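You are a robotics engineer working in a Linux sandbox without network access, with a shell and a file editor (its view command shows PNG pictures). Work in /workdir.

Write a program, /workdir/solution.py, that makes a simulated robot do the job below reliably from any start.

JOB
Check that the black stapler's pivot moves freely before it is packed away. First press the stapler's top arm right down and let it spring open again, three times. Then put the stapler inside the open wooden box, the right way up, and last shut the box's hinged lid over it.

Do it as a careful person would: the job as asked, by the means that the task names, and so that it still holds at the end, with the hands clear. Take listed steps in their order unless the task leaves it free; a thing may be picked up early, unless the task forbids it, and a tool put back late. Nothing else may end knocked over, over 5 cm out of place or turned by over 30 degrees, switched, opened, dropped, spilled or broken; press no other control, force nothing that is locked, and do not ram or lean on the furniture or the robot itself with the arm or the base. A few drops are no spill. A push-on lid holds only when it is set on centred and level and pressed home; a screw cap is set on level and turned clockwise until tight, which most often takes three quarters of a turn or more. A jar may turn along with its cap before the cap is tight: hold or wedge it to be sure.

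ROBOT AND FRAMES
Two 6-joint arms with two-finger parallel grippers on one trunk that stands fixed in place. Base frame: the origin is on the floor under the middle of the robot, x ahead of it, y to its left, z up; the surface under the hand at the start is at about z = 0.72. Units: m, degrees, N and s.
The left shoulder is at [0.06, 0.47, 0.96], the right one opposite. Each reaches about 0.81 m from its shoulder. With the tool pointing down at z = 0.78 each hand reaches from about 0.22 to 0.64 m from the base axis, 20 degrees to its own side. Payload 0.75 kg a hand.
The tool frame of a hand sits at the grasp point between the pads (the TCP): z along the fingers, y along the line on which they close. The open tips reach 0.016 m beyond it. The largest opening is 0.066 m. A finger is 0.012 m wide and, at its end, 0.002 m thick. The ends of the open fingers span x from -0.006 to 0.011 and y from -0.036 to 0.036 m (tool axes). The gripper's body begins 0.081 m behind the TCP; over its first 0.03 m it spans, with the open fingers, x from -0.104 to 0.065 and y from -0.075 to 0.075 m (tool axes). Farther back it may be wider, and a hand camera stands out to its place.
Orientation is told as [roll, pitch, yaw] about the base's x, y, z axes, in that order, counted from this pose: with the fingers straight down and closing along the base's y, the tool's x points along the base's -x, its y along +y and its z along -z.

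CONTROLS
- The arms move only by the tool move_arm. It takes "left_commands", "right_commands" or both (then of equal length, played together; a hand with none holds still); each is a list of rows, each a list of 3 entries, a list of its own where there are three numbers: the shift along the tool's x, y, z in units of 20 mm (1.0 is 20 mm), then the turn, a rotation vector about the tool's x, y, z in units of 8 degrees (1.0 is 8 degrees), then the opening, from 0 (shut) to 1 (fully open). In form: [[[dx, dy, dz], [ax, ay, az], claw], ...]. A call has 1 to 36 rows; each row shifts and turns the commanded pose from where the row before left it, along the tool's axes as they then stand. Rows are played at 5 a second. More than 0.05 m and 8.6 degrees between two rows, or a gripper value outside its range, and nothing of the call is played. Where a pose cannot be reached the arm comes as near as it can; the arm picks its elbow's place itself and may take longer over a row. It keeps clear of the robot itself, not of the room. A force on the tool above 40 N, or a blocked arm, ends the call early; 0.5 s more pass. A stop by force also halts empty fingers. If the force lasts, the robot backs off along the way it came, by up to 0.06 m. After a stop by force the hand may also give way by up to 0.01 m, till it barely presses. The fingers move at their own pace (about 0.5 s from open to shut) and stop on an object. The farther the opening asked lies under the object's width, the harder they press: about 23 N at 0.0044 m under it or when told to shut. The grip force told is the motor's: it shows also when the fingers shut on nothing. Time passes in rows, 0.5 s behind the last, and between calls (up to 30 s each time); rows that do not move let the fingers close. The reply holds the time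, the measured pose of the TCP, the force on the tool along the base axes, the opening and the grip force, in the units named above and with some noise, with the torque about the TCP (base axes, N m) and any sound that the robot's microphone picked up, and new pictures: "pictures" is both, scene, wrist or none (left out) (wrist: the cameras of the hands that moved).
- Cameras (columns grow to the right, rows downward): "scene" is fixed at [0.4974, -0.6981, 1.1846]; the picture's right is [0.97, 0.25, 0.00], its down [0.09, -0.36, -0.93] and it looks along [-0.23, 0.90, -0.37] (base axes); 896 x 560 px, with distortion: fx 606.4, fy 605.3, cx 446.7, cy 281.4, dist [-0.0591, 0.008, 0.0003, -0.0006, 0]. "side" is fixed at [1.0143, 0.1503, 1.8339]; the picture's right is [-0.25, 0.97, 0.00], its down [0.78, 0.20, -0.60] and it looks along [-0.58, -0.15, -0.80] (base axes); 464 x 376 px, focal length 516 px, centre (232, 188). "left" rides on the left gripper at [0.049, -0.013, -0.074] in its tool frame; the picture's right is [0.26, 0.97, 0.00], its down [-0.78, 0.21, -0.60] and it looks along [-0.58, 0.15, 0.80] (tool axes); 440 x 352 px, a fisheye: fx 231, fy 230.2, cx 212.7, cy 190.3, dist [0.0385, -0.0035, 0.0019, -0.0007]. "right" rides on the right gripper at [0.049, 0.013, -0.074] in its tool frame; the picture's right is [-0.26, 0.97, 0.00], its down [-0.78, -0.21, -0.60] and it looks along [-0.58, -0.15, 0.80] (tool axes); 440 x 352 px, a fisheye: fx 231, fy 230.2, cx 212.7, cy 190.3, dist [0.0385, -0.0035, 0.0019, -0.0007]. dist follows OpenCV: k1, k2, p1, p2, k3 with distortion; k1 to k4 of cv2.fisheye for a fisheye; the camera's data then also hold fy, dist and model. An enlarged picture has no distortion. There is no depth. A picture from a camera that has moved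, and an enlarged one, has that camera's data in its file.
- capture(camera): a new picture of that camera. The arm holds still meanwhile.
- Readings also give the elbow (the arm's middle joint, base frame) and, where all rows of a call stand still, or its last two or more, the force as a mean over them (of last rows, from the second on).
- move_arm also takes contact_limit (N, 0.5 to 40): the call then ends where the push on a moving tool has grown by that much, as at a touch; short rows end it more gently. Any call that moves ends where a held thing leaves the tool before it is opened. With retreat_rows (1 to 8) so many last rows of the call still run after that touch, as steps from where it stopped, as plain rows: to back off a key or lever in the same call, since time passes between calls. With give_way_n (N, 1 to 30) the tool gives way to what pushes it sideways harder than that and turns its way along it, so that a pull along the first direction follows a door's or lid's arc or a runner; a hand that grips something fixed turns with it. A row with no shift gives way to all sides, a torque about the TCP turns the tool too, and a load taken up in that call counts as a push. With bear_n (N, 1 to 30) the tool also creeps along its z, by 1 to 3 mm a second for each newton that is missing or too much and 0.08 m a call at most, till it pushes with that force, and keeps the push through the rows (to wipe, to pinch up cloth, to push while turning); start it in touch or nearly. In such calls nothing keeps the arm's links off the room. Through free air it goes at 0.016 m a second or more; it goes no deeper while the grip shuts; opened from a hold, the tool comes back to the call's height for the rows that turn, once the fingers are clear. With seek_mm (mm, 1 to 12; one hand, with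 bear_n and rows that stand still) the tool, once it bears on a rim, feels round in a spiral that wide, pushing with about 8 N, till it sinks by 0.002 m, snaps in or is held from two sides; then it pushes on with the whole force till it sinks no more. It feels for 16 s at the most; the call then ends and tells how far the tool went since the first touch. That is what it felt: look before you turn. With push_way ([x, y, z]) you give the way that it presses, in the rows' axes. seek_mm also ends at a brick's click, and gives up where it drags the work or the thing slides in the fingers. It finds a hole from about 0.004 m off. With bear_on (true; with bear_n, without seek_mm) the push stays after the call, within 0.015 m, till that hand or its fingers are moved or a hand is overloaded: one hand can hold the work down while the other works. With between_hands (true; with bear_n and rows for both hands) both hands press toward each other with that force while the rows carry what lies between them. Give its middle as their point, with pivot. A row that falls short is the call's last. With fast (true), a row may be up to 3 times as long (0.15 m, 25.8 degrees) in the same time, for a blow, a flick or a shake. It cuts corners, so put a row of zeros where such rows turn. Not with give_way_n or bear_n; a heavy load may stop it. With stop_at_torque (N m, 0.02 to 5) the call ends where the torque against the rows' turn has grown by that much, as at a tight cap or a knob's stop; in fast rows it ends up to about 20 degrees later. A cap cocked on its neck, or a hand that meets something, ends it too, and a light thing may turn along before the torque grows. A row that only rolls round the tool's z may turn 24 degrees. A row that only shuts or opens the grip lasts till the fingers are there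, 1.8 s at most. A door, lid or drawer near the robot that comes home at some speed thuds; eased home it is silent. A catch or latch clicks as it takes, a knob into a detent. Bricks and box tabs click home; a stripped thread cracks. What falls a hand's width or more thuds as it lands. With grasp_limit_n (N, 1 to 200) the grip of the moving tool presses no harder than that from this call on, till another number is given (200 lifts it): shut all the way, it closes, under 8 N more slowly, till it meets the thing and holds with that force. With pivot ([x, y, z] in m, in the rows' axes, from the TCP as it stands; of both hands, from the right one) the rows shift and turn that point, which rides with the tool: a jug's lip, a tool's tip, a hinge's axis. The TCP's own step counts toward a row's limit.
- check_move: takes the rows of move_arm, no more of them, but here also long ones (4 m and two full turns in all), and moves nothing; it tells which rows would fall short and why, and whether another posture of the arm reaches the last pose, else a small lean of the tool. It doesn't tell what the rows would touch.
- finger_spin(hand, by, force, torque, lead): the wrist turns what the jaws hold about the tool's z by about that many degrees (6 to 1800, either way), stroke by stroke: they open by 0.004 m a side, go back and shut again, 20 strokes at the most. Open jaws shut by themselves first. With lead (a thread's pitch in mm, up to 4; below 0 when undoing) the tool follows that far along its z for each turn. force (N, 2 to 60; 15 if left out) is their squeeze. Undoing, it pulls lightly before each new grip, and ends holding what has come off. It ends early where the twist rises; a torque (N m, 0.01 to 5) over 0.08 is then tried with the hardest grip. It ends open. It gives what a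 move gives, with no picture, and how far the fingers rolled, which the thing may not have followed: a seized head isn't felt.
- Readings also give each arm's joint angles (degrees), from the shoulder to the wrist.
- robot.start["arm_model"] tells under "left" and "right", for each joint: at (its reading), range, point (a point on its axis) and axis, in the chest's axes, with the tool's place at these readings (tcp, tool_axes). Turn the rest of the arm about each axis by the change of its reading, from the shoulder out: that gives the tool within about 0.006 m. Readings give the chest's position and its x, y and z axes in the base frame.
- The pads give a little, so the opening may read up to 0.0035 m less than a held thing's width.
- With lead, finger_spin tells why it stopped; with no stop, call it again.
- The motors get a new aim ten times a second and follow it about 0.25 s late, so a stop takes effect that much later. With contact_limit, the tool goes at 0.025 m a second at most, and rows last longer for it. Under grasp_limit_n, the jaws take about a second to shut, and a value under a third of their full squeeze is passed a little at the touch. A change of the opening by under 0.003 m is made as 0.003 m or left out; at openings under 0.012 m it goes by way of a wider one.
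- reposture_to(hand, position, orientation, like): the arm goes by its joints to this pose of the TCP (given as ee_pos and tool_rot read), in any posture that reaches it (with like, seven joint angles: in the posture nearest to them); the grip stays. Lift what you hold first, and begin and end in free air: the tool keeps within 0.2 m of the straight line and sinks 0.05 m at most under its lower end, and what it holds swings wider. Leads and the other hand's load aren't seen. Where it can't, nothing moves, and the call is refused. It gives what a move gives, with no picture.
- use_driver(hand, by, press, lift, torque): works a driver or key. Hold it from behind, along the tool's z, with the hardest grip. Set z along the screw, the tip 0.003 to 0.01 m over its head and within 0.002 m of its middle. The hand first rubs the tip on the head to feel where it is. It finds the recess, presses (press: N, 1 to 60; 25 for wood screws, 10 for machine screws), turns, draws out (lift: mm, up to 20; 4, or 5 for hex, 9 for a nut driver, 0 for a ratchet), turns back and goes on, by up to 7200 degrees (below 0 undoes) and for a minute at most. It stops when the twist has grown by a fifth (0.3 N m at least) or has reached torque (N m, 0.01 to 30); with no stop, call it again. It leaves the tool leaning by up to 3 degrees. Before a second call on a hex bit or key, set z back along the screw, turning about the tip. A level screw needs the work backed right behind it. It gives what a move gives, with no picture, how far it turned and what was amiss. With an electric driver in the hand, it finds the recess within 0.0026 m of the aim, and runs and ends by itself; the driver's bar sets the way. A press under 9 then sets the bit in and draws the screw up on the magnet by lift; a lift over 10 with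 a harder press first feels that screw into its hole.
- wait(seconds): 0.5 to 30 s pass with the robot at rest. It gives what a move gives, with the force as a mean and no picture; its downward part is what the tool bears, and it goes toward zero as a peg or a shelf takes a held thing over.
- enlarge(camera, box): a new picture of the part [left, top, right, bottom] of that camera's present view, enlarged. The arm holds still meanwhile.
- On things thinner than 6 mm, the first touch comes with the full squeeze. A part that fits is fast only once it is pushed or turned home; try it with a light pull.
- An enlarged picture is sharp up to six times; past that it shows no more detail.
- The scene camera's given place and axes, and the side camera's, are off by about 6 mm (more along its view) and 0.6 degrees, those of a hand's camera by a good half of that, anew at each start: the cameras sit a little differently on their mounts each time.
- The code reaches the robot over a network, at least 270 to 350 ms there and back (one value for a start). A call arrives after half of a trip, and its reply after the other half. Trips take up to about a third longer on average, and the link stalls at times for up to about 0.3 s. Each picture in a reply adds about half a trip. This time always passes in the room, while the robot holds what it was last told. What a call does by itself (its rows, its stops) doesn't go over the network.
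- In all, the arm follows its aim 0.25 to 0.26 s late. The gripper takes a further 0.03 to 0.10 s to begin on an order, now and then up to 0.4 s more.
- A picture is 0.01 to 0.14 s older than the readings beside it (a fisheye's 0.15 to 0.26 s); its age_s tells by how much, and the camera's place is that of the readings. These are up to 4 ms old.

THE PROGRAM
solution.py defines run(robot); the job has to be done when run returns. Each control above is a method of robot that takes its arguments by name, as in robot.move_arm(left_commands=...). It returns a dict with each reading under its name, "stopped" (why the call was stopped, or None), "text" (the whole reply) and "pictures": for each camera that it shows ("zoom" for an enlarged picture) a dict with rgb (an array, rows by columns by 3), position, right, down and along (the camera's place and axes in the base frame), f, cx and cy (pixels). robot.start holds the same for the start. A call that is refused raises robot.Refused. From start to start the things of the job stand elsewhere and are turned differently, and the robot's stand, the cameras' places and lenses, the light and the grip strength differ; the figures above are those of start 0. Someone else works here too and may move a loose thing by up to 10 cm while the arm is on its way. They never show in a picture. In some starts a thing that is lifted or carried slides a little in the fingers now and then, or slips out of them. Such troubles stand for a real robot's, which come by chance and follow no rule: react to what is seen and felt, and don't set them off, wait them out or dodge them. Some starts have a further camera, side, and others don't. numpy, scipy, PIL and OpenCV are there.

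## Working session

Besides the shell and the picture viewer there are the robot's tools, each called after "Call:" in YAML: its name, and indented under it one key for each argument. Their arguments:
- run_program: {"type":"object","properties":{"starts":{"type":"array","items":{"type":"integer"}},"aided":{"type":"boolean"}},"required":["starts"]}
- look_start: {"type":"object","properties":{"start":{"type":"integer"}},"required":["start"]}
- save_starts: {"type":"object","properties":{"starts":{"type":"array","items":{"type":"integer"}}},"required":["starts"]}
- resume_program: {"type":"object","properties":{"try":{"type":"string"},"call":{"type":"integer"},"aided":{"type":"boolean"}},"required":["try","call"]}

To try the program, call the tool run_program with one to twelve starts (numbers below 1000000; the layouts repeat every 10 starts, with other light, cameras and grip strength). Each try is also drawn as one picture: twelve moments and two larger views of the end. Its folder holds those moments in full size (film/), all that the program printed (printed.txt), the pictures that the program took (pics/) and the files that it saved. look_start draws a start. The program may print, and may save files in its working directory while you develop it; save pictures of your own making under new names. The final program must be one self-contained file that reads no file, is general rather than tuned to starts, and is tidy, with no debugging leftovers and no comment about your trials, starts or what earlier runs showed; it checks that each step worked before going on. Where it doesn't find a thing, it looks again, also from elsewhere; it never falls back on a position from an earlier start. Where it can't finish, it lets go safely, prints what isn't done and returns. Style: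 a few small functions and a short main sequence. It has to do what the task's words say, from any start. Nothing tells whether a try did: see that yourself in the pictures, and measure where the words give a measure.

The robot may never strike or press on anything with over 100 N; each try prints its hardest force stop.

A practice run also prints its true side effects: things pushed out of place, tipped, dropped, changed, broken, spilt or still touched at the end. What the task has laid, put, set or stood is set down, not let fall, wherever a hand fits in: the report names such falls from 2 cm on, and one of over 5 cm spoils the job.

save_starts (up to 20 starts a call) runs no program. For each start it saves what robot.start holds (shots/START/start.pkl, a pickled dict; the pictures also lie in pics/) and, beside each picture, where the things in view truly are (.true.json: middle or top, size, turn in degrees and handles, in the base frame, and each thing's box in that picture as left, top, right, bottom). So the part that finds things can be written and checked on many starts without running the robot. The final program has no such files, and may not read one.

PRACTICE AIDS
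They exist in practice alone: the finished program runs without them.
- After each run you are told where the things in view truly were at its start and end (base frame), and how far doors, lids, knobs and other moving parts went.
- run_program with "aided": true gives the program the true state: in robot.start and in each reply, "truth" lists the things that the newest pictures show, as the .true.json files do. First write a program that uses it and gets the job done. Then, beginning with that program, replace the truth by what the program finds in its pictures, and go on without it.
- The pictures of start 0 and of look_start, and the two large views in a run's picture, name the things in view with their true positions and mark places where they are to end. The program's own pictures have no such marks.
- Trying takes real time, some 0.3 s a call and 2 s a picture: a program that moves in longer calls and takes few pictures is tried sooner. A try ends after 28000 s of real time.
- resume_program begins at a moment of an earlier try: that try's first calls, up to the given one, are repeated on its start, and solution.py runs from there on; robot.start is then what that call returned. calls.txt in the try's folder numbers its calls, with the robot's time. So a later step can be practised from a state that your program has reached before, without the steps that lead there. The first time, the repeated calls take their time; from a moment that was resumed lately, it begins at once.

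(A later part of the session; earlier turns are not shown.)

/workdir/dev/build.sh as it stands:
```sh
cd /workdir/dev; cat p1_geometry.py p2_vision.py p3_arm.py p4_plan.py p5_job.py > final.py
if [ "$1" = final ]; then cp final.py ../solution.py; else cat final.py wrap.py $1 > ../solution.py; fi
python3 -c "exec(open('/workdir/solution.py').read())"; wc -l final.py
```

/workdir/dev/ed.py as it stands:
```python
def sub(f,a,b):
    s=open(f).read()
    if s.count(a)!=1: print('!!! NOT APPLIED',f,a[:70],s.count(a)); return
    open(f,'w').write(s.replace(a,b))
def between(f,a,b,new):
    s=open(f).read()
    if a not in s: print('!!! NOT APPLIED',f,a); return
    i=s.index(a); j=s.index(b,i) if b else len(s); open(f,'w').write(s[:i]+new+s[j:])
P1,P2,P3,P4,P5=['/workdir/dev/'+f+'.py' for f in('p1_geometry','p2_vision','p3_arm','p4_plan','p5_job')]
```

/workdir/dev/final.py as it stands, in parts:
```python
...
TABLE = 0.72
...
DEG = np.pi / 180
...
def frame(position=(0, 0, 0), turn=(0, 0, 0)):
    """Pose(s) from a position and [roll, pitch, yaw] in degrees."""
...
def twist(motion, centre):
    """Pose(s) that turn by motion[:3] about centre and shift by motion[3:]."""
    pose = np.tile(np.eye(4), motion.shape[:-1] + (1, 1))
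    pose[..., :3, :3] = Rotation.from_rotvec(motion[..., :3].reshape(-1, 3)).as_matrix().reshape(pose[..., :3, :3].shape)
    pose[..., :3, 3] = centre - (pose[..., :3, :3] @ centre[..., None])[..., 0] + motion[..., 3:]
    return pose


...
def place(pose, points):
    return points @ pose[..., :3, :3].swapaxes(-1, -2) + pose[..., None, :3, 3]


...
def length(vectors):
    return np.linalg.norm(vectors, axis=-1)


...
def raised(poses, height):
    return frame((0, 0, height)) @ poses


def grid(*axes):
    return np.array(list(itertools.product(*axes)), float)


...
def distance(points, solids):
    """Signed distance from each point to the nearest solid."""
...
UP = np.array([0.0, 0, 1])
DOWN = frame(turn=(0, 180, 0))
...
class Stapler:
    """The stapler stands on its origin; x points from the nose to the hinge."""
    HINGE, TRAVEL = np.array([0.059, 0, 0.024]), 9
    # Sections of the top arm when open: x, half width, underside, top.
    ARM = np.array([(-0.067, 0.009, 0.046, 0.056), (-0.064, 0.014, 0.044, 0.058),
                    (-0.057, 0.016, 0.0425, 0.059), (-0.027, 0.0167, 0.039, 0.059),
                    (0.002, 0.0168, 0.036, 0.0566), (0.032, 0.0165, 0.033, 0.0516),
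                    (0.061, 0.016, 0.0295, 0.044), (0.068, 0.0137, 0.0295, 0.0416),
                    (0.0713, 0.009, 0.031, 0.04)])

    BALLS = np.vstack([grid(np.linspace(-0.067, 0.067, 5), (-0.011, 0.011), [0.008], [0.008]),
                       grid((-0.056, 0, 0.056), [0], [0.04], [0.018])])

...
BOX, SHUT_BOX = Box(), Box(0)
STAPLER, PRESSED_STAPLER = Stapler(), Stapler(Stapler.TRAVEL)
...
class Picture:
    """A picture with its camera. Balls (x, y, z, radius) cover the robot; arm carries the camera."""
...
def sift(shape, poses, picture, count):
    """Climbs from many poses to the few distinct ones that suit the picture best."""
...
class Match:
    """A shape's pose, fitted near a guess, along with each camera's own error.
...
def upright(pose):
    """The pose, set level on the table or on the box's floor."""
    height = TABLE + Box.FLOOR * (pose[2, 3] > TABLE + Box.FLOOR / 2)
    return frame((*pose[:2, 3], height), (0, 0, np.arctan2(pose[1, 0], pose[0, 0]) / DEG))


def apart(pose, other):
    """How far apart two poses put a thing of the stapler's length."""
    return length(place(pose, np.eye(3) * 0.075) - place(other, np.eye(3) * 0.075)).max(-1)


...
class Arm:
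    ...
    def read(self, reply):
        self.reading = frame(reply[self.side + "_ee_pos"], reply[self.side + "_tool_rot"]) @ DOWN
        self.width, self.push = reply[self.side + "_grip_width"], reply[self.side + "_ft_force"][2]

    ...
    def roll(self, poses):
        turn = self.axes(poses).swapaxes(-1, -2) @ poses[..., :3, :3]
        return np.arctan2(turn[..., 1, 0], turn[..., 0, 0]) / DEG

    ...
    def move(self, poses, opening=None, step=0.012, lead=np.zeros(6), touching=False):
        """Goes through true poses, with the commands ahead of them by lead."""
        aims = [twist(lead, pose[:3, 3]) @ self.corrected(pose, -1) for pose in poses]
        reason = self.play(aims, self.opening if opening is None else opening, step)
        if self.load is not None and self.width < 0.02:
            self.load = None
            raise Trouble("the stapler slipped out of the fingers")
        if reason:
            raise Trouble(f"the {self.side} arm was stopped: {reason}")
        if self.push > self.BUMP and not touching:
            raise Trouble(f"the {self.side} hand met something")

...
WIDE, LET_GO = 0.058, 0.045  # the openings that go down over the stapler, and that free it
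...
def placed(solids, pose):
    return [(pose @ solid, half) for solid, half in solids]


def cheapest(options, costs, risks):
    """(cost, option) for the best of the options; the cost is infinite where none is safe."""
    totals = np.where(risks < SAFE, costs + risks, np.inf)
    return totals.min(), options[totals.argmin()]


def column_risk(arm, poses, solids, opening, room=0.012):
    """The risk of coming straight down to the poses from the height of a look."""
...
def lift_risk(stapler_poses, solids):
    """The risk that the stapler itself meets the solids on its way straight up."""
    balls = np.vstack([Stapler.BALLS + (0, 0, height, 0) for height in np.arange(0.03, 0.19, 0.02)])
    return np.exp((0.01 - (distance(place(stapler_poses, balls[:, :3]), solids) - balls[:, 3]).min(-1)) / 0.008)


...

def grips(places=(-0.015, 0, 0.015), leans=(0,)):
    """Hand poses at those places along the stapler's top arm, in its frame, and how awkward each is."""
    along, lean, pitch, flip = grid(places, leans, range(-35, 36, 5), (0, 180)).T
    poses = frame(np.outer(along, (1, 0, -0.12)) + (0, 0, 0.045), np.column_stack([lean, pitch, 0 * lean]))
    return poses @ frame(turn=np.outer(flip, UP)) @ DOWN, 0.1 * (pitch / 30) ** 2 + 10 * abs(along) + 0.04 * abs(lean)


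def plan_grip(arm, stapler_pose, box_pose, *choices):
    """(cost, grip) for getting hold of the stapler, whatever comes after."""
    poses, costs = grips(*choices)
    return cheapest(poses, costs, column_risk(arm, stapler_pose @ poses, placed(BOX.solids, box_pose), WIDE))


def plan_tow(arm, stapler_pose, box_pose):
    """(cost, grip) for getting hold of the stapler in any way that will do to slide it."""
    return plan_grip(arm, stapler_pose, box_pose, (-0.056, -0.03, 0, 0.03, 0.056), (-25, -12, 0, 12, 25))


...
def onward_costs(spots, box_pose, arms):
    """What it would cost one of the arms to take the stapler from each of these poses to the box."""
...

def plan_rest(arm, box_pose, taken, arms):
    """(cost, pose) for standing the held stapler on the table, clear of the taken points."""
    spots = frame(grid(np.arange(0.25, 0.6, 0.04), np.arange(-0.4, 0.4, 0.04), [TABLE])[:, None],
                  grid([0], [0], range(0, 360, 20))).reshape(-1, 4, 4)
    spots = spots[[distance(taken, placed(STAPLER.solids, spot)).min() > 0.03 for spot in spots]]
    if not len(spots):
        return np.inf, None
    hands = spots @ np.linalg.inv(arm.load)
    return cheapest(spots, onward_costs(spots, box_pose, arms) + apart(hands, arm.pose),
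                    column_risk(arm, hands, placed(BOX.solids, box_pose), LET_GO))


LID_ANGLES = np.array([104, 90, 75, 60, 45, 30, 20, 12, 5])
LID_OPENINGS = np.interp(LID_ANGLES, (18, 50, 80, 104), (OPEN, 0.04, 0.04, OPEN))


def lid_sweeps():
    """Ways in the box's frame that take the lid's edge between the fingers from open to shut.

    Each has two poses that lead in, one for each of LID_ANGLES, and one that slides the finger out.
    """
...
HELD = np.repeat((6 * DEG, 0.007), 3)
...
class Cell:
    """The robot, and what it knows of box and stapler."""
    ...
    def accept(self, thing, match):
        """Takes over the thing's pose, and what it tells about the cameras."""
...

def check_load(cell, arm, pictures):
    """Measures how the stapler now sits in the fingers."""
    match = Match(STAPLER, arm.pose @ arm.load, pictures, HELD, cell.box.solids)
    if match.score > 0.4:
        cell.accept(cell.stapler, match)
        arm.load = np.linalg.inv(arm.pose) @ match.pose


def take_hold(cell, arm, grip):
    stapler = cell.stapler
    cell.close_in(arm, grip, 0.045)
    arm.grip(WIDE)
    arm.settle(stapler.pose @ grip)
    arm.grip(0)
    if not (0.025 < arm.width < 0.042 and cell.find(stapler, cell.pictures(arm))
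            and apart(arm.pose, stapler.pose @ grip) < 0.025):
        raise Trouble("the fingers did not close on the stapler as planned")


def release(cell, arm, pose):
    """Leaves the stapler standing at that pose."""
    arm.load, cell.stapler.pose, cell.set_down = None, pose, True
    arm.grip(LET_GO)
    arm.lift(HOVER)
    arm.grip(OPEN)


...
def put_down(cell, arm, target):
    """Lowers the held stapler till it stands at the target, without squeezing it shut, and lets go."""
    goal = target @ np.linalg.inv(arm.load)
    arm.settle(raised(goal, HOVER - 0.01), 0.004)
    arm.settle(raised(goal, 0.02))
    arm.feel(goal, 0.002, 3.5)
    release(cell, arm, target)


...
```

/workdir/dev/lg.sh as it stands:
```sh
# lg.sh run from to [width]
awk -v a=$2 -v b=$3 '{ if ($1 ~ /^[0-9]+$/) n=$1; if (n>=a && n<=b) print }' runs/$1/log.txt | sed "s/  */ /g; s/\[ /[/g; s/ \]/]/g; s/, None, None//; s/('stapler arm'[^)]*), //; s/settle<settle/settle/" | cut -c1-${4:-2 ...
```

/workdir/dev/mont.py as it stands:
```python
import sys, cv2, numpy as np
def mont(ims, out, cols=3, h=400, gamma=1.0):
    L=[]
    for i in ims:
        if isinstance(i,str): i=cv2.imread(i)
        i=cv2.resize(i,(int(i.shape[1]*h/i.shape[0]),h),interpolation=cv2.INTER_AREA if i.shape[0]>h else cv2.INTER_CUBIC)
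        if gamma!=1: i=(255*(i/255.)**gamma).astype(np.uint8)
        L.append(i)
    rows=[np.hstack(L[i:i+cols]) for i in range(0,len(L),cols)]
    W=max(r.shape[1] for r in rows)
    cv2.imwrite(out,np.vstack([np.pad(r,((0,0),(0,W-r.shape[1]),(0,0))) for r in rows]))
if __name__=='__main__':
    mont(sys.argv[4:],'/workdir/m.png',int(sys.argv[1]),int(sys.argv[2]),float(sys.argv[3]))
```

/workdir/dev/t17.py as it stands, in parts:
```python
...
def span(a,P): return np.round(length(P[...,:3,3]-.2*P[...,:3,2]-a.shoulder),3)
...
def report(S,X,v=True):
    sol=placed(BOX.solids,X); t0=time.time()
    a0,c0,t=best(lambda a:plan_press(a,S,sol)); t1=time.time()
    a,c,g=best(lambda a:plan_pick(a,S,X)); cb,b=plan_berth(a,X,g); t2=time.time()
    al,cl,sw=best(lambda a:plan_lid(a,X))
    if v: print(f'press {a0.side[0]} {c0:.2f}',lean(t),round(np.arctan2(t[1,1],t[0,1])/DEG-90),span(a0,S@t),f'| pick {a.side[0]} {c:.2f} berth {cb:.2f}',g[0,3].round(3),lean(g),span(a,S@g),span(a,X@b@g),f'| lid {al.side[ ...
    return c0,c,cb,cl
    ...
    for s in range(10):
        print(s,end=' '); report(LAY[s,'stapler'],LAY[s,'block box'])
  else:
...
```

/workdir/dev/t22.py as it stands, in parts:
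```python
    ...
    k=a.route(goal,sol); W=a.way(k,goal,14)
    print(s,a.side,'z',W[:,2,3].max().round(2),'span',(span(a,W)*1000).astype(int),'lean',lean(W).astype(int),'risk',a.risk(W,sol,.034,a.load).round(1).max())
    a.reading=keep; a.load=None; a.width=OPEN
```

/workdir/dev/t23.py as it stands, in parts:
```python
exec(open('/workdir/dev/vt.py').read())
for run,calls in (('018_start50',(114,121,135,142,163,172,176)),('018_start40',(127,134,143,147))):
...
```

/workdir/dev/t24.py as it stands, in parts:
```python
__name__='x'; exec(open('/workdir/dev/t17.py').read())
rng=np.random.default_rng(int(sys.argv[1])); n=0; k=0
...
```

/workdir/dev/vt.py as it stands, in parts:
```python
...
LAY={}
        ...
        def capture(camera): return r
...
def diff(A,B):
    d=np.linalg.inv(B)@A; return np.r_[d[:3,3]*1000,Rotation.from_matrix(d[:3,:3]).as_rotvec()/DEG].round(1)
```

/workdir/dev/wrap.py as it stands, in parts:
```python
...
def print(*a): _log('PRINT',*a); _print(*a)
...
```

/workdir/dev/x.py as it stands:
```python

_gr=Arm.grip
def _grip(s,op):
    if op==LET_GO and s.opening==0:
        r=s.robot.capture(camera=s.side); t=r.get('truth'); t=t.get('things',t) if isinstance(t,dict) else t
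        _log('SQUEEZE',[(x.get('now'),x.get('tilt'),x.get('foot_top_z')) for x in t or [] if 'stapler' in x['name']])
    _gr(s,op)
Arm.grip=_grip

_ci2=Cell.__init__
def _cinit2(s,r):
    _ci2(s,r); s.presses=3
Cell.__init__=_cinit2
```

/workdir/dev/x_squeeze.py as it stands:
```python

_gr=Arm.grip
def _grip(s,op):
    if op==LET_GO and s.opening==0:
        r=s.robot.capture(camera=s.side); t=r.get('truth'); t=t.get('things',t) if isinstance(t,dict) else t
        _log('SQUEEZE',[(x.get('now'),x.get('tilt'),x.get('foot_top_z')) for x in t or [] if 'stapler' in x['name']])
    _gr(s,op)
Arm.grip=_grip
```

```bash
cd /workdir; export OMP_NUM_THREADS=1 OPENBLAS_NUM_THREADS=1; python3 - <<'E'
exec(open('dev/ed.py').read())
sub(P2,"    HINGE, TRAVEL = np.array([0.059, 0, 0.024]), 9\n","    HINGE, TRAVEL = np.array([0.059, 0, 0.024]), 9\n    BALANCE = 0.009  # the x of its centre of mass; held elsewhere, it is apt to swing in the fingers\n")
between(P4,'def grips(','def plan_grip','''def grips(places=(-0.012, 0, 0.012), leans=(0,)):
    """Hand poses in the stapler's frame, at those places from its balance, and how awkward each is."""
    along, lean, pitch, flip = grid(places, leans, range(-35, 36, 5), (0, 180)).T
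    poses = frame(np.outer(along + Stapler.BALANCE, (1, 0, -0.12)) + (0, 0, 0.045), np.outer(lean, (1, 0, 0)))
    poses = poses @ frame(turn=np.outer(pitch, (0, 1, 0))) @ frame(turn=np.outer(flip, UP)) @ DOWN
    return poses, 0.1 * (pitch / 30) ** 2 + 0.7 * (along != 0) + 0.04 * abs(lean)


''')
sub(P4,"(-0.056, -0.03, 0, 0.03, 0.056)","(-0.065, -0.035, 0, 0.025, 0.047)")
between(P4,'def plan_rest','LID_ANGLES = ','''def plan_rest(arm, box_pose, taken, arms):
    """(cost, pose) for setting the held stapler on the table, clear of the taken points.

    If it has swung too far in the fingers to be set level, it is set on one end, as flat as can be.
    """
    spots = frame(grid(np.arange(0.25, 0.6, 0.04), np.arange(-0.4, 0.4, 0.04), [TABLE])[:, None],
                  grid([0], [0], range(0, 360, 20))).reshape(-1, 4, 4)
    spots = spots[[distance(taken, placed(STAPLER.solids, spot)).min() > 0.03 for spot in spots]]
    if not len(spots):
        return np.inf, None
    costs = onward_costs(spots, box_pose, arms) + length(spots[:, :3, 3] - arm.pose[:3, 3])
    for tilt in sorted(range(-60, 61, 10), key=abs):
        poses = spots @ twist(np.array([0, tilt * DEG, 0, 0, 0, 0]), np.array([0.073 * np.sign(tilt), 0, 0]))
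        risks = column_risk(arm, poses @ np.linalg.inv(arm.load), placed(BOX.solids, box_pose), LET_GO)
        if risks.min() < 1:
            break
    return cheapest(poses, costs, 2 * risks)


''')
sub(P3,"self.width < 0.02:","self.width < 0.003:")
between(P5,'def check_load','def take_hold','''def check_load(cell, arm, pictures):
    """Measures how the stapler now sits in the fingers, where it may have slid or swung."""
    matches = [Match(STAPLER, arm.pose @ arm.load, pictures, HELD, cell.box.solids)]
    if matches[0].score < 0.52:
        swing, *slide = grid(range(-110, 111, 6), np.linspace(-0.036, 0.036, 9), [0], np.linspace(-0.024, 0.032, 8)).T
        poses = arm.pose @ frame(turn=np.outer(swing, (0, 1, 0))) @ arm.load @ frame(np.transpose(slide))
        matches += [Match(STAPLER, pose, pictures, HELD, cell.box.solids)
                    for picture in pictures for pose in sift(STAPLER, poses, picture, 2)]
    match = max(matches, key=lambda match: match.evidence)
    if match.score > 0.4:
        cell.accept(cell.stapler, match)
        arm.load = np.linalg.inv(arm.pose) @ match.pose


''')
sub(P5,"    release(cell, arm, target)\n","    release(cell, arm, upright(target))\n")
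E
cat > dev/t25.py <<'E'
__name__='x'; exec(open('/workdir/dev/t17.py').read())
for s in range(10):
    S,X=LAY[s,'stapler'],LAY[s,'block box']
    print(s,'grip %.2f lift %.2f tow %.2f'%(min(plan_grip(a,S,X)[0] for a in arms),lift_risk(S,placed(BOX.solids,X)),min(plan_tow(a,S,X)[0] for a in arms)),end=' '); report(S,X)
E
python3 dev/t25.py; grep -h "SEE stapler" runs/02[01]*/log.txt | sed "s/  */ /g; s/\[ /[/g" | awk '$6+0>0.76' | sed 's/.*\] \[\(.*\)\] \[\(.*\)\] ev.*/\1 | \2/' | cut -c1-60 | head -0; python3 - <<'E'
import glob,re,numpy as np
o=[]
for f in glob.glob('/workdir/runs/0[12]*/log.txt'):
    for l in open(f):
        if 'SEE stapler' in l:
            v=[np.array(x.split(),float) for x in re.findall(r'\[([^\[\]\(\)]*)\]',l)[:3]]
            if v[0][2]>.76 and f.split('/')[3]>='014': o.append(v[1]@v[2]/(v[2].sum()+1))
print(np.sort(o).round(2))
E
```

```text
0 grip 0.43 lift 0.06 tow 0.43 press l 0.23 5.0 15 0.474 | pick r 1.44 berth 0.79 0.009 25.0 0.549 0.575 | lid r 0.36  0.2 1.0
1 grip 0.02 lift 0.00 tow 0.02 press l 0.21 15.0 0 0.311 | pick l 0.80 berth 0.63 0.009 10.0 0.324 0.533 | lid l 0.50  0.1 2.6
2 grip 1.12 lift 0.12 tow 0.95 press r 0.27 0.0 -195 0.476 | pick r 2.02 berth 0.63 0.009 25.0 0.496 0.362 | lid r 0.84  0.1 2.9
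3 grip 0.01 lift 0.00 tow 0.01 press l 0.20 10.0 0 0.368 | pick l 1.31 berth 1.10 0.009 20.0 0.384 0.574 | lid l 0.53  0.1 0.9
4 grip 0.12 lift 0.00 tow 0.12 press l 0.15 10.0 0 0.312 | pick l 0.94 berth 0.67 0.009 20.0 0.304 0.551 | lid l 0.30  0.1 1.9
5 grip 0.01 lift 0.00 tow 0.01 press l 0.12 0.0 -180 0.387 | pick l 1.63 berth 1.28 0.009 25.0 0.396 0.581 | lid l 0.56  0.1 0.8
6 grip 0.00 lift 0.00 tow 0.00 press l 0.13 0.0 0 0.428 | pick r 1.53 berth 0.66 0.009 25.0 0.584 0.546 | lid r 0.20  0.1 1.2
7 grip 0.89 lift 0.06 tow 0.85 press l 0.71 30.0 -120 0.406 | pick l 1.71 berth 0.65 0.009 25.0 0.457 0.539 | lid l 0.18  0.1 2.5
8 grip 0.01 lift 0.00 tow 0.01 press l 0.15 0.0 -180 0.425 | pick l 0.98 berth 0.69 0.009 20.0 0.363 0.548 | lid l 0.24  0.1 1.7
9 grip 0.23 lift 0.88 tow 0.23 press l 0.19 5.0 -180 0.415 | pick l 1.39 berth 0.82 0.009 30.0 0.381 0.558 | lid l 0.47  0.2 0.8
[0.41 0.46 0.47 0.47 0.48 0.51 0.52 0.52 0.52 0.53 0.54 0.54 0.54 0.54
 0.55 0.55 0.56 0.56 0.56 0.57 0.57 0.57 0.58 0.58 0.59 0.59 0.59 0.59
 0.61 0.61 0.61 0.61 0.62 0.62 0.62 0.62 0.62 0.62 0.63 0.63 0.63 0.64
 0.64 0.64 0.65 0.65 0.65 0.65 0.66 0.66 0.66 0.66 0.67 0.67 0.67 0.68
 0.68 0.68 0.68 0.68 0.69 0.69 0.69 0.69 0.7  0.71 0.72 0.72 0.73]
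```

```bash
cd /workdir; export OMP_NUM_THREADS=1 OPENBLAS_NUM_THREADS=1; python3 - <<'E'
exec(open('dev/ed.py').read())
sub(P4,"np.exp((0.01 - (distance(place(stapler_poses","np.exp((0.007 - (distance(place(stapler_poses")
E
cat > dev/t26.py <<'E'
exec(open('/workdir/dev/vt.py').read())
for f in sorted(glob.glob('runs/0[12]*/log.pkl'))[int(sys.argv[1])::2]:
    if f.split('/')[1]<'014': continue
    P,PL=pickle.load(open(f,'rb'))
    for n,name,ang,pics,sol in PL:
        T=pics[-1][-1]
        if name!='stapler' or T[2,3]<.76: continue
        ps=[]
        for k,data,eye,axes,cov,_ in pics:
            p=Picture(data,np.zeros((0,4))); p.eye,p.axes,p.covered=eye,axes,cov; p.pivot=eye
            if data.get('model')=='fisheye': p.doubt=np.repeat((1.5*DEG,.003),3); p.pivot=place(T,np.array([[0,0,.045]]))[0]
            ps.append(p)
        m0=Match(STAPLER,T,ps,HELD,sol)
        if m0.score>.56: continue
        t0=time.time()
        swing,*slide=grid(range(-110,111,6),np.linspace(-.036,.036,9),[0],np.linspace(-.024,.032,8)).T
        G=frame((.009,0,.044)); poses=T@G@frame(turn=np.outer(swing,(0,1,0)))@np.linalg.inv(G)@frame(np.transpose(slide))
        ms=[Match(STAPLER,pose,ps,HELD,sol) for p in ps for pose in sift(STAPLER,poses,p,2)]
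        print(f.split('/')[1],n,m0.score.round(2),m0.counts,round(m0.evidence),[(round(m.evidence),round(apart(m.pose,m0.pose)*1000)) for m in sorted(ms,key=lambda m:-m.evidence) if apart(m.pose,m0.pose)>.008][:3],round(time.time()-t0,1),flush=True)
E
python3 dev/t26.py 0 > o1.txt & python3 dev/t26.py 1 > o2.txt; wait; cat o1.txt o2.txt
```

```text
014_start27 136 0.52 [53 70] 26 [(6, 104)] 1.4
015_start25 95 0.53 [96 85] 41 [] 1.8
015_start31 97 0.47 [98 85] 31 [] 1.4
016_start30 119 0.55 [58 65] 31 [] 1.5
017_start34 140 0.4 [103  76  84] 25 [] 3.2
017_start36 116 0.51 [49 52 63] 34 [(-14, 24)] 3.4
018_start40 147 0.44 [75 79 51] 27 [(42, 8), (42, 9), (6, 48)] 3.1
018_start46 117 0.56 [33 51 73] 40 [(31, 13)] 4.0
020_start44 141 0.51 [79 73 82] 46 [(-9, 88), (-16, 92)] 3.5
021_start51 104 0.48 [142  57  74] 44 [(38, 9), (37, 10)] 3.3
014_start28 99 0.47 [96 70] 29 [(-6, 56), (-9, 61), (-9, 49)] 1.7
015_start27 114 0.5 [79 65] 25 [(12, 12), (-2, 8)] 1.6
015_start32 103 0.5 [64 77] 28 [] 1.6
017_start35 107 0.51 [74 65 99] 50 [] 3.9
018_start36 109 0.54 [107  76  61] 56 [(15, 45), (4, 40), (-8, 52)] 3.0
018_start36 113 0.53 [47 59 57] 38 [(29, 15), (-13, 52)] 4.3
021_start52 116 0.5 [56 57 72] 20 [(47, 14), (40, 11), (36, 11)] 3.8
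021_start54 106 0.53 [76 37 90] 46 [] 2.1
```

```bash
cd /workdir; python3 - <<'E'
exec(open('dev/ed.py').read())
between(P5,'def check_load','def take_hold','''def check_load(cell, arm, pictures):
    """Measures how the stapler now sits in the fingers, where it may have slid or swung."""
    swing, *slide = grid(range(-110, 111, 6), np.linspace(-0.036, 0.036, 9), [0], np.linspace(-0.024, 0.032, 8)).T
    poses = arm.pose @ frame(turn=np.outer(swing, (0, 1, 0))) @ arm.load @ frame(np.transpose(slide))
    poses = [arm.pose @ arm.load] + [pose for picture in pictures for pose in sift(STAPLER, poses, picture, 2)]
    match = max((Match(STAPLER, pose, pictures, HELD, cell.box.solids) for pose in poses), key=lambda m: m.evidence)
    if match.score > 0.4:
        cell.accept(cell.stapler, match)
        arm.load = np.linalg.inv(arm.pose) @ match.pose


''')
E
cat > dev/x_hang.py <<'E'

_ci2=Cell.__init__
def _cinit2(s,r):
    _ci2(s,r); s.presses=3; s.fixed=['scene','side']; s.robot.start['pictures']={c:r.capture(camera=c)['pictures'][c] for c in s.fixed}
    a=s.arms[0]; a.opening=0; a.command=raised(a.reading,.012)
    a.error=np.array([-.3*DEG,.2*DEG,-1.8*DEG,.0046,.0041,.0004]); a.eye_lift=-.003
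    s.box.pose=frame((.4695,-.0113,.72),(0,0,-115.9)); s.stapler.pose=frame((.3322,.183,.72),(0,0,-2))
    a.load=np.linalg.inv(a.pose)@frame((.33,.188,.814),(0,0,-2)); s.surveyed=True; s.set_down=False
    check_load(s,a,s.pictures(a))
Cell.__init__=_cinit2
E
cat dev/x_squeeze.py dev/x_hang.py > dev/x.py; sh dev/build.sh x.py
```

```text
1170 final.py
```

Call:
resume_program:
  try: "021_start49"
  call: 146
  aided: true

```text
start 49: the program ran to its end; ended at 733 s after 257 calls; force stops 0; side effects: stapler tipped; stapler was dropped, not set down; picture: runs/023_start49/film.png
truly, at the start (base frame, m): stapler arm middle [0.328, 0.13, 0.761], turned to -0.0 degrees (shut 0.0, open 9.0); stapler middle [0.327, 0.13, 0.736], turned -2.0 degrees; block box top [0.467, -0.015, 0.726], turned -116.0 degrees; block box lid middle [0.508, 0.067, 0.858], turned to 104.0 degrees (shut 0.0, open 104.0); block box middle [0.467, -0.015, 0.754], turned -116.0 degrees; eraser middle [0.453, 0.312, 0.726], turned -135.0 degrees
truly, at the end (base frame, m): stapler arm middle [0.203, 0.275, 0.738], turned to -0.0 degrees (shut 0.0, open 9.0); stapler middle [0.224, 0.261, 0.739], turned 58.0 degrees; block box top [0.467, -0.015, 0.726], turned -116.0 degrees; block box lid middle [0.508, 0.067, 0.858], turned to 104.0 degrees (shut 0.0, open 104.0); eraser middle [0.453, 0.312, 0.726], turned -135.0 degrees; block box middle [0.467, -0.015, 0.754], turned -116.0 degrees; USB cable connector middle [0.523, -0.301, 0.723], turned -135.0 degrees; USB cable connector middle [0.598, -0.293, 0.723], turned 45.0 degrees; USB cable middle [0.601, -0.304, 0.722]
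truly, parts that move: stapler arm turns from 0 (shut) to 9 (open) degrees: -0 at the start, -0 to 9 on the way, -0 at the end; block box lid turns from 0 (shut) to 104 (open) degrees: 104 at the start, 104 to 104 on the way, 104 at the end
pack_stapler: the stapler slipped out of the fingers
pack_stapler: the fingers did not close on the stapler as planned
pack_stapler: the fingers did not close on the stapler as planned
pack_stapler: the left arm was stopped: stopped in row 3 (left hand): the held thing left the tool; the commanded pose is now the measured one
pack_stapler: the fingers did not close on the stapler as planned
pack_stapler: the left arm was stopped: stopped in row 4 (left hand): the held thing left the tool; the commanded pose is now the measured one
pack_stapler: the fingers did not close on the stapler as planned
pack_stapler: the left arm was stopped: stopped in row 3 (left hand): the held thing left the tool; the commanded pose is now the measured one
pack_stapler: the stapler slipped out of the fingers
pack_stapler: the fingers did not close on the stapler as planned
pack_stapler: the left arm was stopped: stopped in row 3 (left hand): the held thing left the tool; the commanded pose is now the measured one
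pack_stapler: the fingers did not close on the stapler as planned
Not done: put it in the box; shut the lid
```

```bash
cd /workdir; sh dev/lg.sh 023_start49 0 45 200 | grep -v "settle at"; export OMP_NUM_THREADS=1; python3 dev/see.py 023_start49 5 3 450
```

```text
 truth [('stapler', [0.305, 0.186, 0.82], 2.0, 77), ('block box', [0.467, -0.015, 0.754], -116.0, 0)]
 5 SEE stapler [0.293 0.1888 0.8127 9.1 77. 9.] [0.31 0.6 0.37] [26 51 45] ev 18 others [(-31, 143), (-28, 66), (-24, 54), (18, 4), (-37, 154), (4, 12)] [-0.3 0.2 -1.8 4.6 4.1 0.4 -3.]
 truth [('stapler', [0.306, 0.185, 0.822], 1.0, 77), ('block box', [0.467, -0.015, 0.754], -116.0, 0)]
 9 t=230 l travel<put_on_table at [0.3331 0.2034 0.9062] lag [3. -4. 3.5 -2.4 -1.3 0.5] F [-0.5, 2.7, 1.8] w 0.0184 span 0.452 
 truth [('stapler', [0.339, 0.216, 0.862], 58.0, 42), ('block box', [0.467, -0.015, 0.754], -116.0, 0)]
 12 SEE stapler [0.3388 0.2105 0.8527 -2. 42. 58.] [0.28 0.8 0.26] [96 52 46] ev 21 others [(16, 4), (7, 6), (21, 4), (17, 4), (-4, 135), (-6, 115)] [-0.3 0.2 -1.8 4.6 4.1 0.4 -3.]
 settled [-1.4 0.4 -2.9 0. 0.6 -0.2]
 settled [0.6 -0. 2.8 0. 0.1 -0.2]
 18 t=242 l feel<put_down at [0.3326 0.2066 0.8387] lag [5. -7.1 3.2 -2.1 -1.1 0.2] F [-3.5, 6.5, 2.3] w 0.0184 span 0.453 
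 19 t=243 l feel<put_down at [0.3322 0.2072 0.8343] lag [4.6 -6.5 2.3 -1.8 -1.1 0.3] F [-4.1, 7.7, 4.0] w 0.0184 span 0.453 
 20 t=244 l feel<put_down at [0.3326 0.2076 0.8317] lag [5. -6.1 3.2 -1.9 -1. 0.3] F [-4.3, 8.1, 3.6] w 0.0184 span 0.453 
 21 t=246 l feel<put_down at [0.3322 0.2077 0.8285] lag [4.6 -6. 3.5 -1.8 -1. 0.4] F [-6.1, 11.5, 4.6] w 0.0184 span 0.453 
 22 t=246 l feel<put_down at [0.3322 0.208 0.8243] lag [4.6 -5.7 2.8 -1.8 -1. 0.4] F [-5.4, 11.2, 3.7] w 0.0184 span 0.453 
 23 t=248 l feel<put_down at [0.3323 0.2076 0.8231] lag [4.7 -6.1 5. -1.8 -1.1 0.4] F [-6.4, 12.0, 8.1] w 0.0184 span 0.454 
 truth [('stapler', [0.337, 0.223, 0.78], 61.0, 40), ('block box', [0.467, -0.015, 0.754], -116.0, 0)]
SQUEEZE [(-0.0), (None, 40, [0.719, 0.841])]
 25 t=250 l grip<_grip at [0.3324 0.2074 0.823] lag [4.8 -6.3 4.9 -1.8 -1.1 0.4] F [-1.0, 1.3, 1.0] w 0.0456 span 0.454 
 26 t=253 l lift<release at [0.333 0.206 0.9186] lag [0.4 -1.3 -11.3 -0.4 -0.3 0.1] F [0.0, -0.1, -8.0] w 0.0456 span 0.459 
 27 t=255 l grip<_grip at [0.333 0.206 0.9191] lag [0.4 -1.3 -10.8 -0.4 -0.3 0.1] F [-0.9, 2.9, 0.2] w 0.066 span 0.459 
 29 t=268 l travel<hover at [0.3489 0.2164 0.8617] lag [6. -6. 6.6 -2.3 -2. 0.2] F [1.3, -0.5, 5.8] w 0.066 span 0.382 
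 truth [('stapler', [0.321, 0.201, 0.736], 59.0, 0), ('block box', [0.467, -0.015, 0.754], -116.0, 0)]
 32 SEE stapler [0.3203 0.215 0.7265 -0. -0. 58.2] [0.73 0.72 0.78] [70 39 84] ev 84 others [] [-1.6 1.9 -2.6 -0.6 3.2 0.1 4.1]
 settled [-0.4 -0.6 -0.8 -0.3 0.3 0.2]
 truth [('stapler', [0.321, 0.201, 0.736], 59.0, 0), ('block box', [0.467, -0.015, 0.754], -116.0, 0)]
 39 SEE stapler [0.3212 0.2135 0.7265 0. -0. 58.1] [0.73 0.59 0.78] [70 23 91] ev 79 others [] [0.3 1.5 -1.3 -1. 3. 0.2 2.9]
 40 t=279 l grip<_grip at [0.3234 0.2231 0.8135] lag [7.7 -8.5 4.2 -2.5 -1.8 0.2] F [-4.3, 1.8, 3.0] w 0.0581 span 0.35 
 settled [0.2 -1.1 -0. 0.1 0. -0.2]
 45 t=285 l grip<_grip at [0.3281 0.2192 0.7705] lag [6.6 -10.8 4.3 -2.3 -1.5 0.3] F [0.4, 1.6, 4.8] w 0.035 span 0.356 
 truth [('stapler', [0.321, 0.201, 0.737], 60.0, 2), ('block box', [0.467, -0.015, 0.754], -116.0, 0)]
```

View /workdir/m.png

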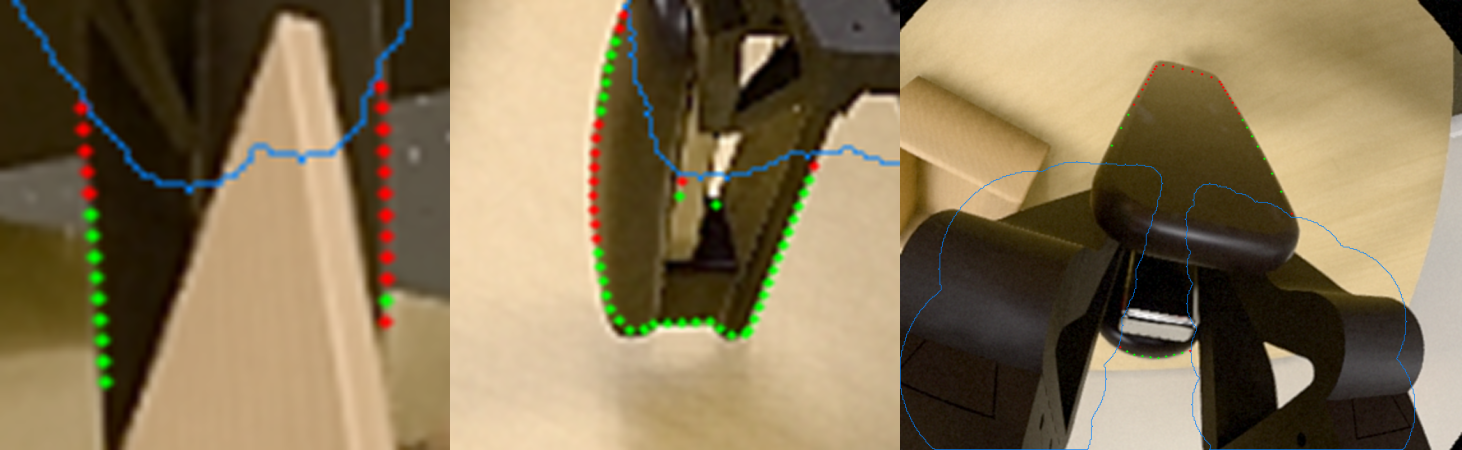

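```bash
cd /workdir; sh dev/lg.sh 023_start49 46 100 200 | grep -v "settle at"
```

```text
 48 SEE stapler [0.3192 0.2083 0.7265 0. -0. 58.8] [0.72 0.31 0.7] [63 10 66] ev 51 others [] [0.9 0.2 -1.9 -0.9 3.7 -0.1 5.7]
 49 t=290 l lift<pick_up at [0.3275 0.2178 0.8654] lag [-0.5 -2.2 -12.1 -0.9 0.5 -0.1] F [-0.4, -0.5, -12.9] w 0.035 span 0.366 
 truth [('stapler', [0.319, 0.198, 0.832], 60.0, 2), ('block box', [0.467, -0.015, 0.754], -116.0, 0)]
 !! heard: thud
 53 t=299 l travel<hover at [0.3297 0.1954 0.9301] lag [-125. 198.8 77.7 2.9 -2.3 -101.5] F [0.9, -0.7, -1.3] w 0.0 span 0.387 stopped in row 8 (left hand): the held thing left the tool; the commanded
PRINT pack_stapler: the stapler slipped out of the fingers
 54 t=305 l travel<park at [0.1982 0.6565 1.0617] lag [-1.9 -1.6 1.7 -0.7 -0.9 -0.4] F [-0.1, 0.2, 5.2] w 0.0 span 0.38 
 56 SEE box [0.4692 -0.0109 0.72 0. 0. -115.8] [0.7 0.8] [251 192] ev 195 others []
 56 SEE stapler [0.2813 0.2311 0.7265 -0. -0. 57.2] [0.35 0.17] [82 88] ev -12 others [(-19, 179), (-2, 416), (-19, 121), (5, 151), (-3, 587), (-2, 512)]
 56 SEE stapler [0.2711 0.2435 0.7265 -0. 0. 44.5] [0.34 0.34] [84 85] ev 2 others [(-1, 155)]
 57 t=320 l travel<view at [0.2206 0.2808 0.9364] lag [0.6 -1.6 6.3 -0.7 -0.6 0.5] F [0.9, 1.9, 6.9] w 0.066 span 0.265 
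 truth [('stapler', [0.27, 0.238, 0.739], 47.0, 91), ('block box', [0.467, -0.015, 0.754], -116.0, 0)]
 60 SEE stapler [0.2628 0.2513 0.7265 -0. 0. 44.] [0.37 0.36 0.44] [81 80 95] ev 22 others [(-6, 158)] [0.9 0.2 -1.9 -0.9 3.7 -0.1 5.7]
 61 t=330 l travel<hover at [0.271 0.2556 0.862] lag [1.6 -1.8 6.5 -0.6 -0.8 -0.1] F [1.5, -1.5, 6.3] w 0.066 span 0.32 
 truth [('stapler', [0.27, 0.238, 0.739], 47.0, 91), ('block box', [0.467, -0.015, 0.754], -116.0, 0)]
 64 SEE stapler [0.2572 0.2556 0.7265 -0. 0. 42.8] [0.36 0.29 0.35] [81 32 90] ev -3 others [(-26, 176), (-9, 150), (3, 163), (14, 166)] [0.9 0.2 -1.9 -0.9 3.7 -0.1 5.7]
 settled [0.3 -0.1 -0.8 -0.1 0. 0.3]
 truth [('stapler', [0.27, 0.238, 0.739], 47.0, 91), ('block box', [0.467, -0.015, 0.754], -116.0, 0)]
 71 SEE stapler [0.2727 0.2597 0.7265 -0. -0. 41.6] [0.36 0.34 0.42] [83 13 120] ev 3 others [(-18, 194), (-19, 133), (0, 210), (-9, 170)] [0.9 0.2 -1.9 -0.9 3.7 -0.1 5.7]
 72 t=346 l grip<_grip at [0.263 0.2619 0.8132] lag [2.2 -2.4 3.3 -0.7 -0.6 0.3] F [4.0, -2.1, 4.4] w 0.0578 span 0.304 
 settled [0.9 -1.2 -0.6 -0.3 -0.2 0.1]
 !! heard: thud
 78 t=354 l grip<_grip at [0.28 0.2645 0.77] lag [3. -3.3 4. -0.7 -0.4 0.4] F [-3.1, 1.7, 6.6] w 0.0075 span 0.316 
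PRINT pack_stapler: the fingers did not close on the stapler as planned
 truth [('stapler', [0.253, 0.253, 0.74], 48.0, 84), ('block box', [0.467, -0.015, 0.754], -116.0, 0)]
SQUEEZE [(-0.0), (None, 84, [0.72, 0.761])]
 80 t=356 l grip<_grip at [0.2795 0.2652 0.7693] lag [2.5 -2.6 3.3 -0.6 -0.5 0.5] F [2.9, -0.8, 3.3] w 0.0456 span 0.315 
 81 t=359 l lift<withdraw at [0.2759 0.2665 0.8845] lag [-3.7 1.3 -7.6 0.6 1.1 0.1] F [0.6, 0.2, -9.3] w 0.0456 span 0.333 
 82 t=366 l travel<park at [0.1967 0.6572 1.061] lag [-3.3 -0.9 1. -0.7 -0.7 0.2] F [0.9, 0.6, 6.0] w 0.0456 span 0.379 
 84 SEE box [0.4698 -0.01 0.72 0. 0. -116.] [0.71 0.8] [250 193] ev 197 others []
 84 SEE stapler [0.2502 0.2647 0.7265 -0. 0. 45.5] [0.3 0.36] [83 75] ev 2 others [(-2, 440), (-4, 395), (-2, 616), (-2, 542)]
 84 SEE stapler [0.2468 0.2629 0.7265 -0. 0. 44.9] [0.3 0.36] [84 78] ev 4 others [(-4, 152)]
 85 t=382 l travel<view at [0.4301 0.265 0.9369] lag [-0.1 0.3 6.8 -0.4 -0.8 0.6] F [2.3, -1.2, 5.7] w 0.066 span 0.487 
 truth [('stapler', [0.247, 0.259, 0.739], 48.0, 91), ('block box', [0.467, -0.015, 0.754], -116.0, 0)]
 88 SEE stapler [0.2537 0.2723 0.7265 -0. 0. 45.5] [0.3 0.36 0.43] [80 77 96] ev 14 others [(5, 161)] [0.9 0.2 -1.9 -0.9 3.7 -0.1 5.7]
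 89 t=390 l travel<hover at [0.2622 0.2777 0.8607] lag [2. -0.9 5.3 -0.3 -1. -0.] F [1.9, -0.8, 6.4] w 0.066 span 0.303 
 truth [('stapler', [0.247, 0.259, 0.739], 48.0, 91), ('block box', [0.467, -0.015, 0.754], -116.0, 0)]
 92 SEE stapler [0.252 0.2739 0.7265 -0. 0. 44.5] [0.3 0.15 0.31] [81 20 86] ev -3 others [(-16, 188), (-47, 135), (-3, 146), (0, 24), (-5, 156)] [0.9 0.2 -1.9 -0.9 3.7 -0.1 5.7]
 settled [1.7 -0.4 0.8 0. 0. -0.1]
 truth [('stapler', [0.247, 0.259, 0.739], 48.0, 91), ('block box', [0.467, -0.015, 0.754], -116.0, 0)]
 99 SEE stapler [0.2507 0.2747 0.7265 -0. 0. 45.] [0.33 0.17 0.36] [74 6 75] ev 4 others [(-35, 135), (-22, 186), (-35, 137), (-15, 192), (-16, 107), (-3, 154)] [0.9 0.2 -1.9 -0.9 3.7 -0.1 5.7]
100 t=407 l grip<_grip at [0.2597 0.2805 0.8144] lag [2.3 -3. 3.6 -0.5 -0.5 -0.2] F [-0.8, 0.6, 2.5] w 0.0581 span 0.295 
```

```bash
cd /workdir; export OMP_NUM_THREADS=1; python3 - <<'E'
s=open('dev/t22.py').read()
s=s.replace("""print(s,a.side,'z',W[:,2,3].max().round(2),'span',(span(a,W)*1000).astype(int),'lean',lean(W).astype(int),""","""print(s,a.side,'z',W[:,2,3].max().round(2),k[:,:2].round(2).tolist()[1:4],'turn',np.ptp(a.roll(W)).round(),'len',length(np.diff(k,axis=0)).sum().round(2),""")
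open('dev/t22.py','w').write(s)
E
python3 dev/t22.py; python3 - <<'E'
import cv2,numpy as np,glob,sys
sys.path.insert(0,'/workdir/dev')
from mont import mont
ims=[]
for s in range(10):
    for k in range(4):
        f=glob.glob(f'/workdir/shots/{s+10*k}/pics/*side.png')
        if f: im=cv2.imread(f[0]); cv2.putText(im,str(s),(10,30),0,1,(0,255,255),2); ims.append(im); break
mont(ims,'/workdir/m.png',5,300)
E
```

```text
0 right z 1.02 [[0.33, 0.08], [0.43, 0.04], [0.53, -0.01]] turn 44.0 len 0.56 risk 0.3
1 left z 0.88 [[0.29, 0.27], [0.39, 0.19], [0.49, 0.11]] turn 83.0 len 0.31 risk 0.0
2 right z 0.92 [[0.27, -0.09], [0.28, -0.17], [0.29, -0.26]] turn 285.0 len 0.32 risk 0.1
3 left z 0.92 [[0.3, 0.19], [0.42, 0.08], [0.59, 0.09]] turn 198.0 len 0.46 risk 0.3
4 left z 0.87 [[0.24, 0.24], [0.29, -0.06], [0.48, 0.04]] turn 182.0 len 0.54 risk 0.8
5 left z 0.87 [[0.31, 0.18], [0.28, -0.01], [0.47, -0.06]] turn 73.0 len 0.4 risk 0.5
6 right z 1.02 [[0.36, 0.12], [0.46, 0.02], [0.55, -0.08]] turn 24.0 len 0.62 risk 0.6
7 left z 1.02 [[0.36, 0.12], [0.4, 0.05], [0.43, -0.03]] turn 88.0 len 0.5 risk 0.0
8 left z 0.88 [[0.29, 0.15], [0.38, 0.08], [0.47, 0.01]] turn 104.0 len 0.29 risk 0.1
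9 left z 0.92 [[0.34, 0.13], [0.28, 0.0], [0.48, -0.02]] turn 44.0 len 0.48 risk 0.6
```

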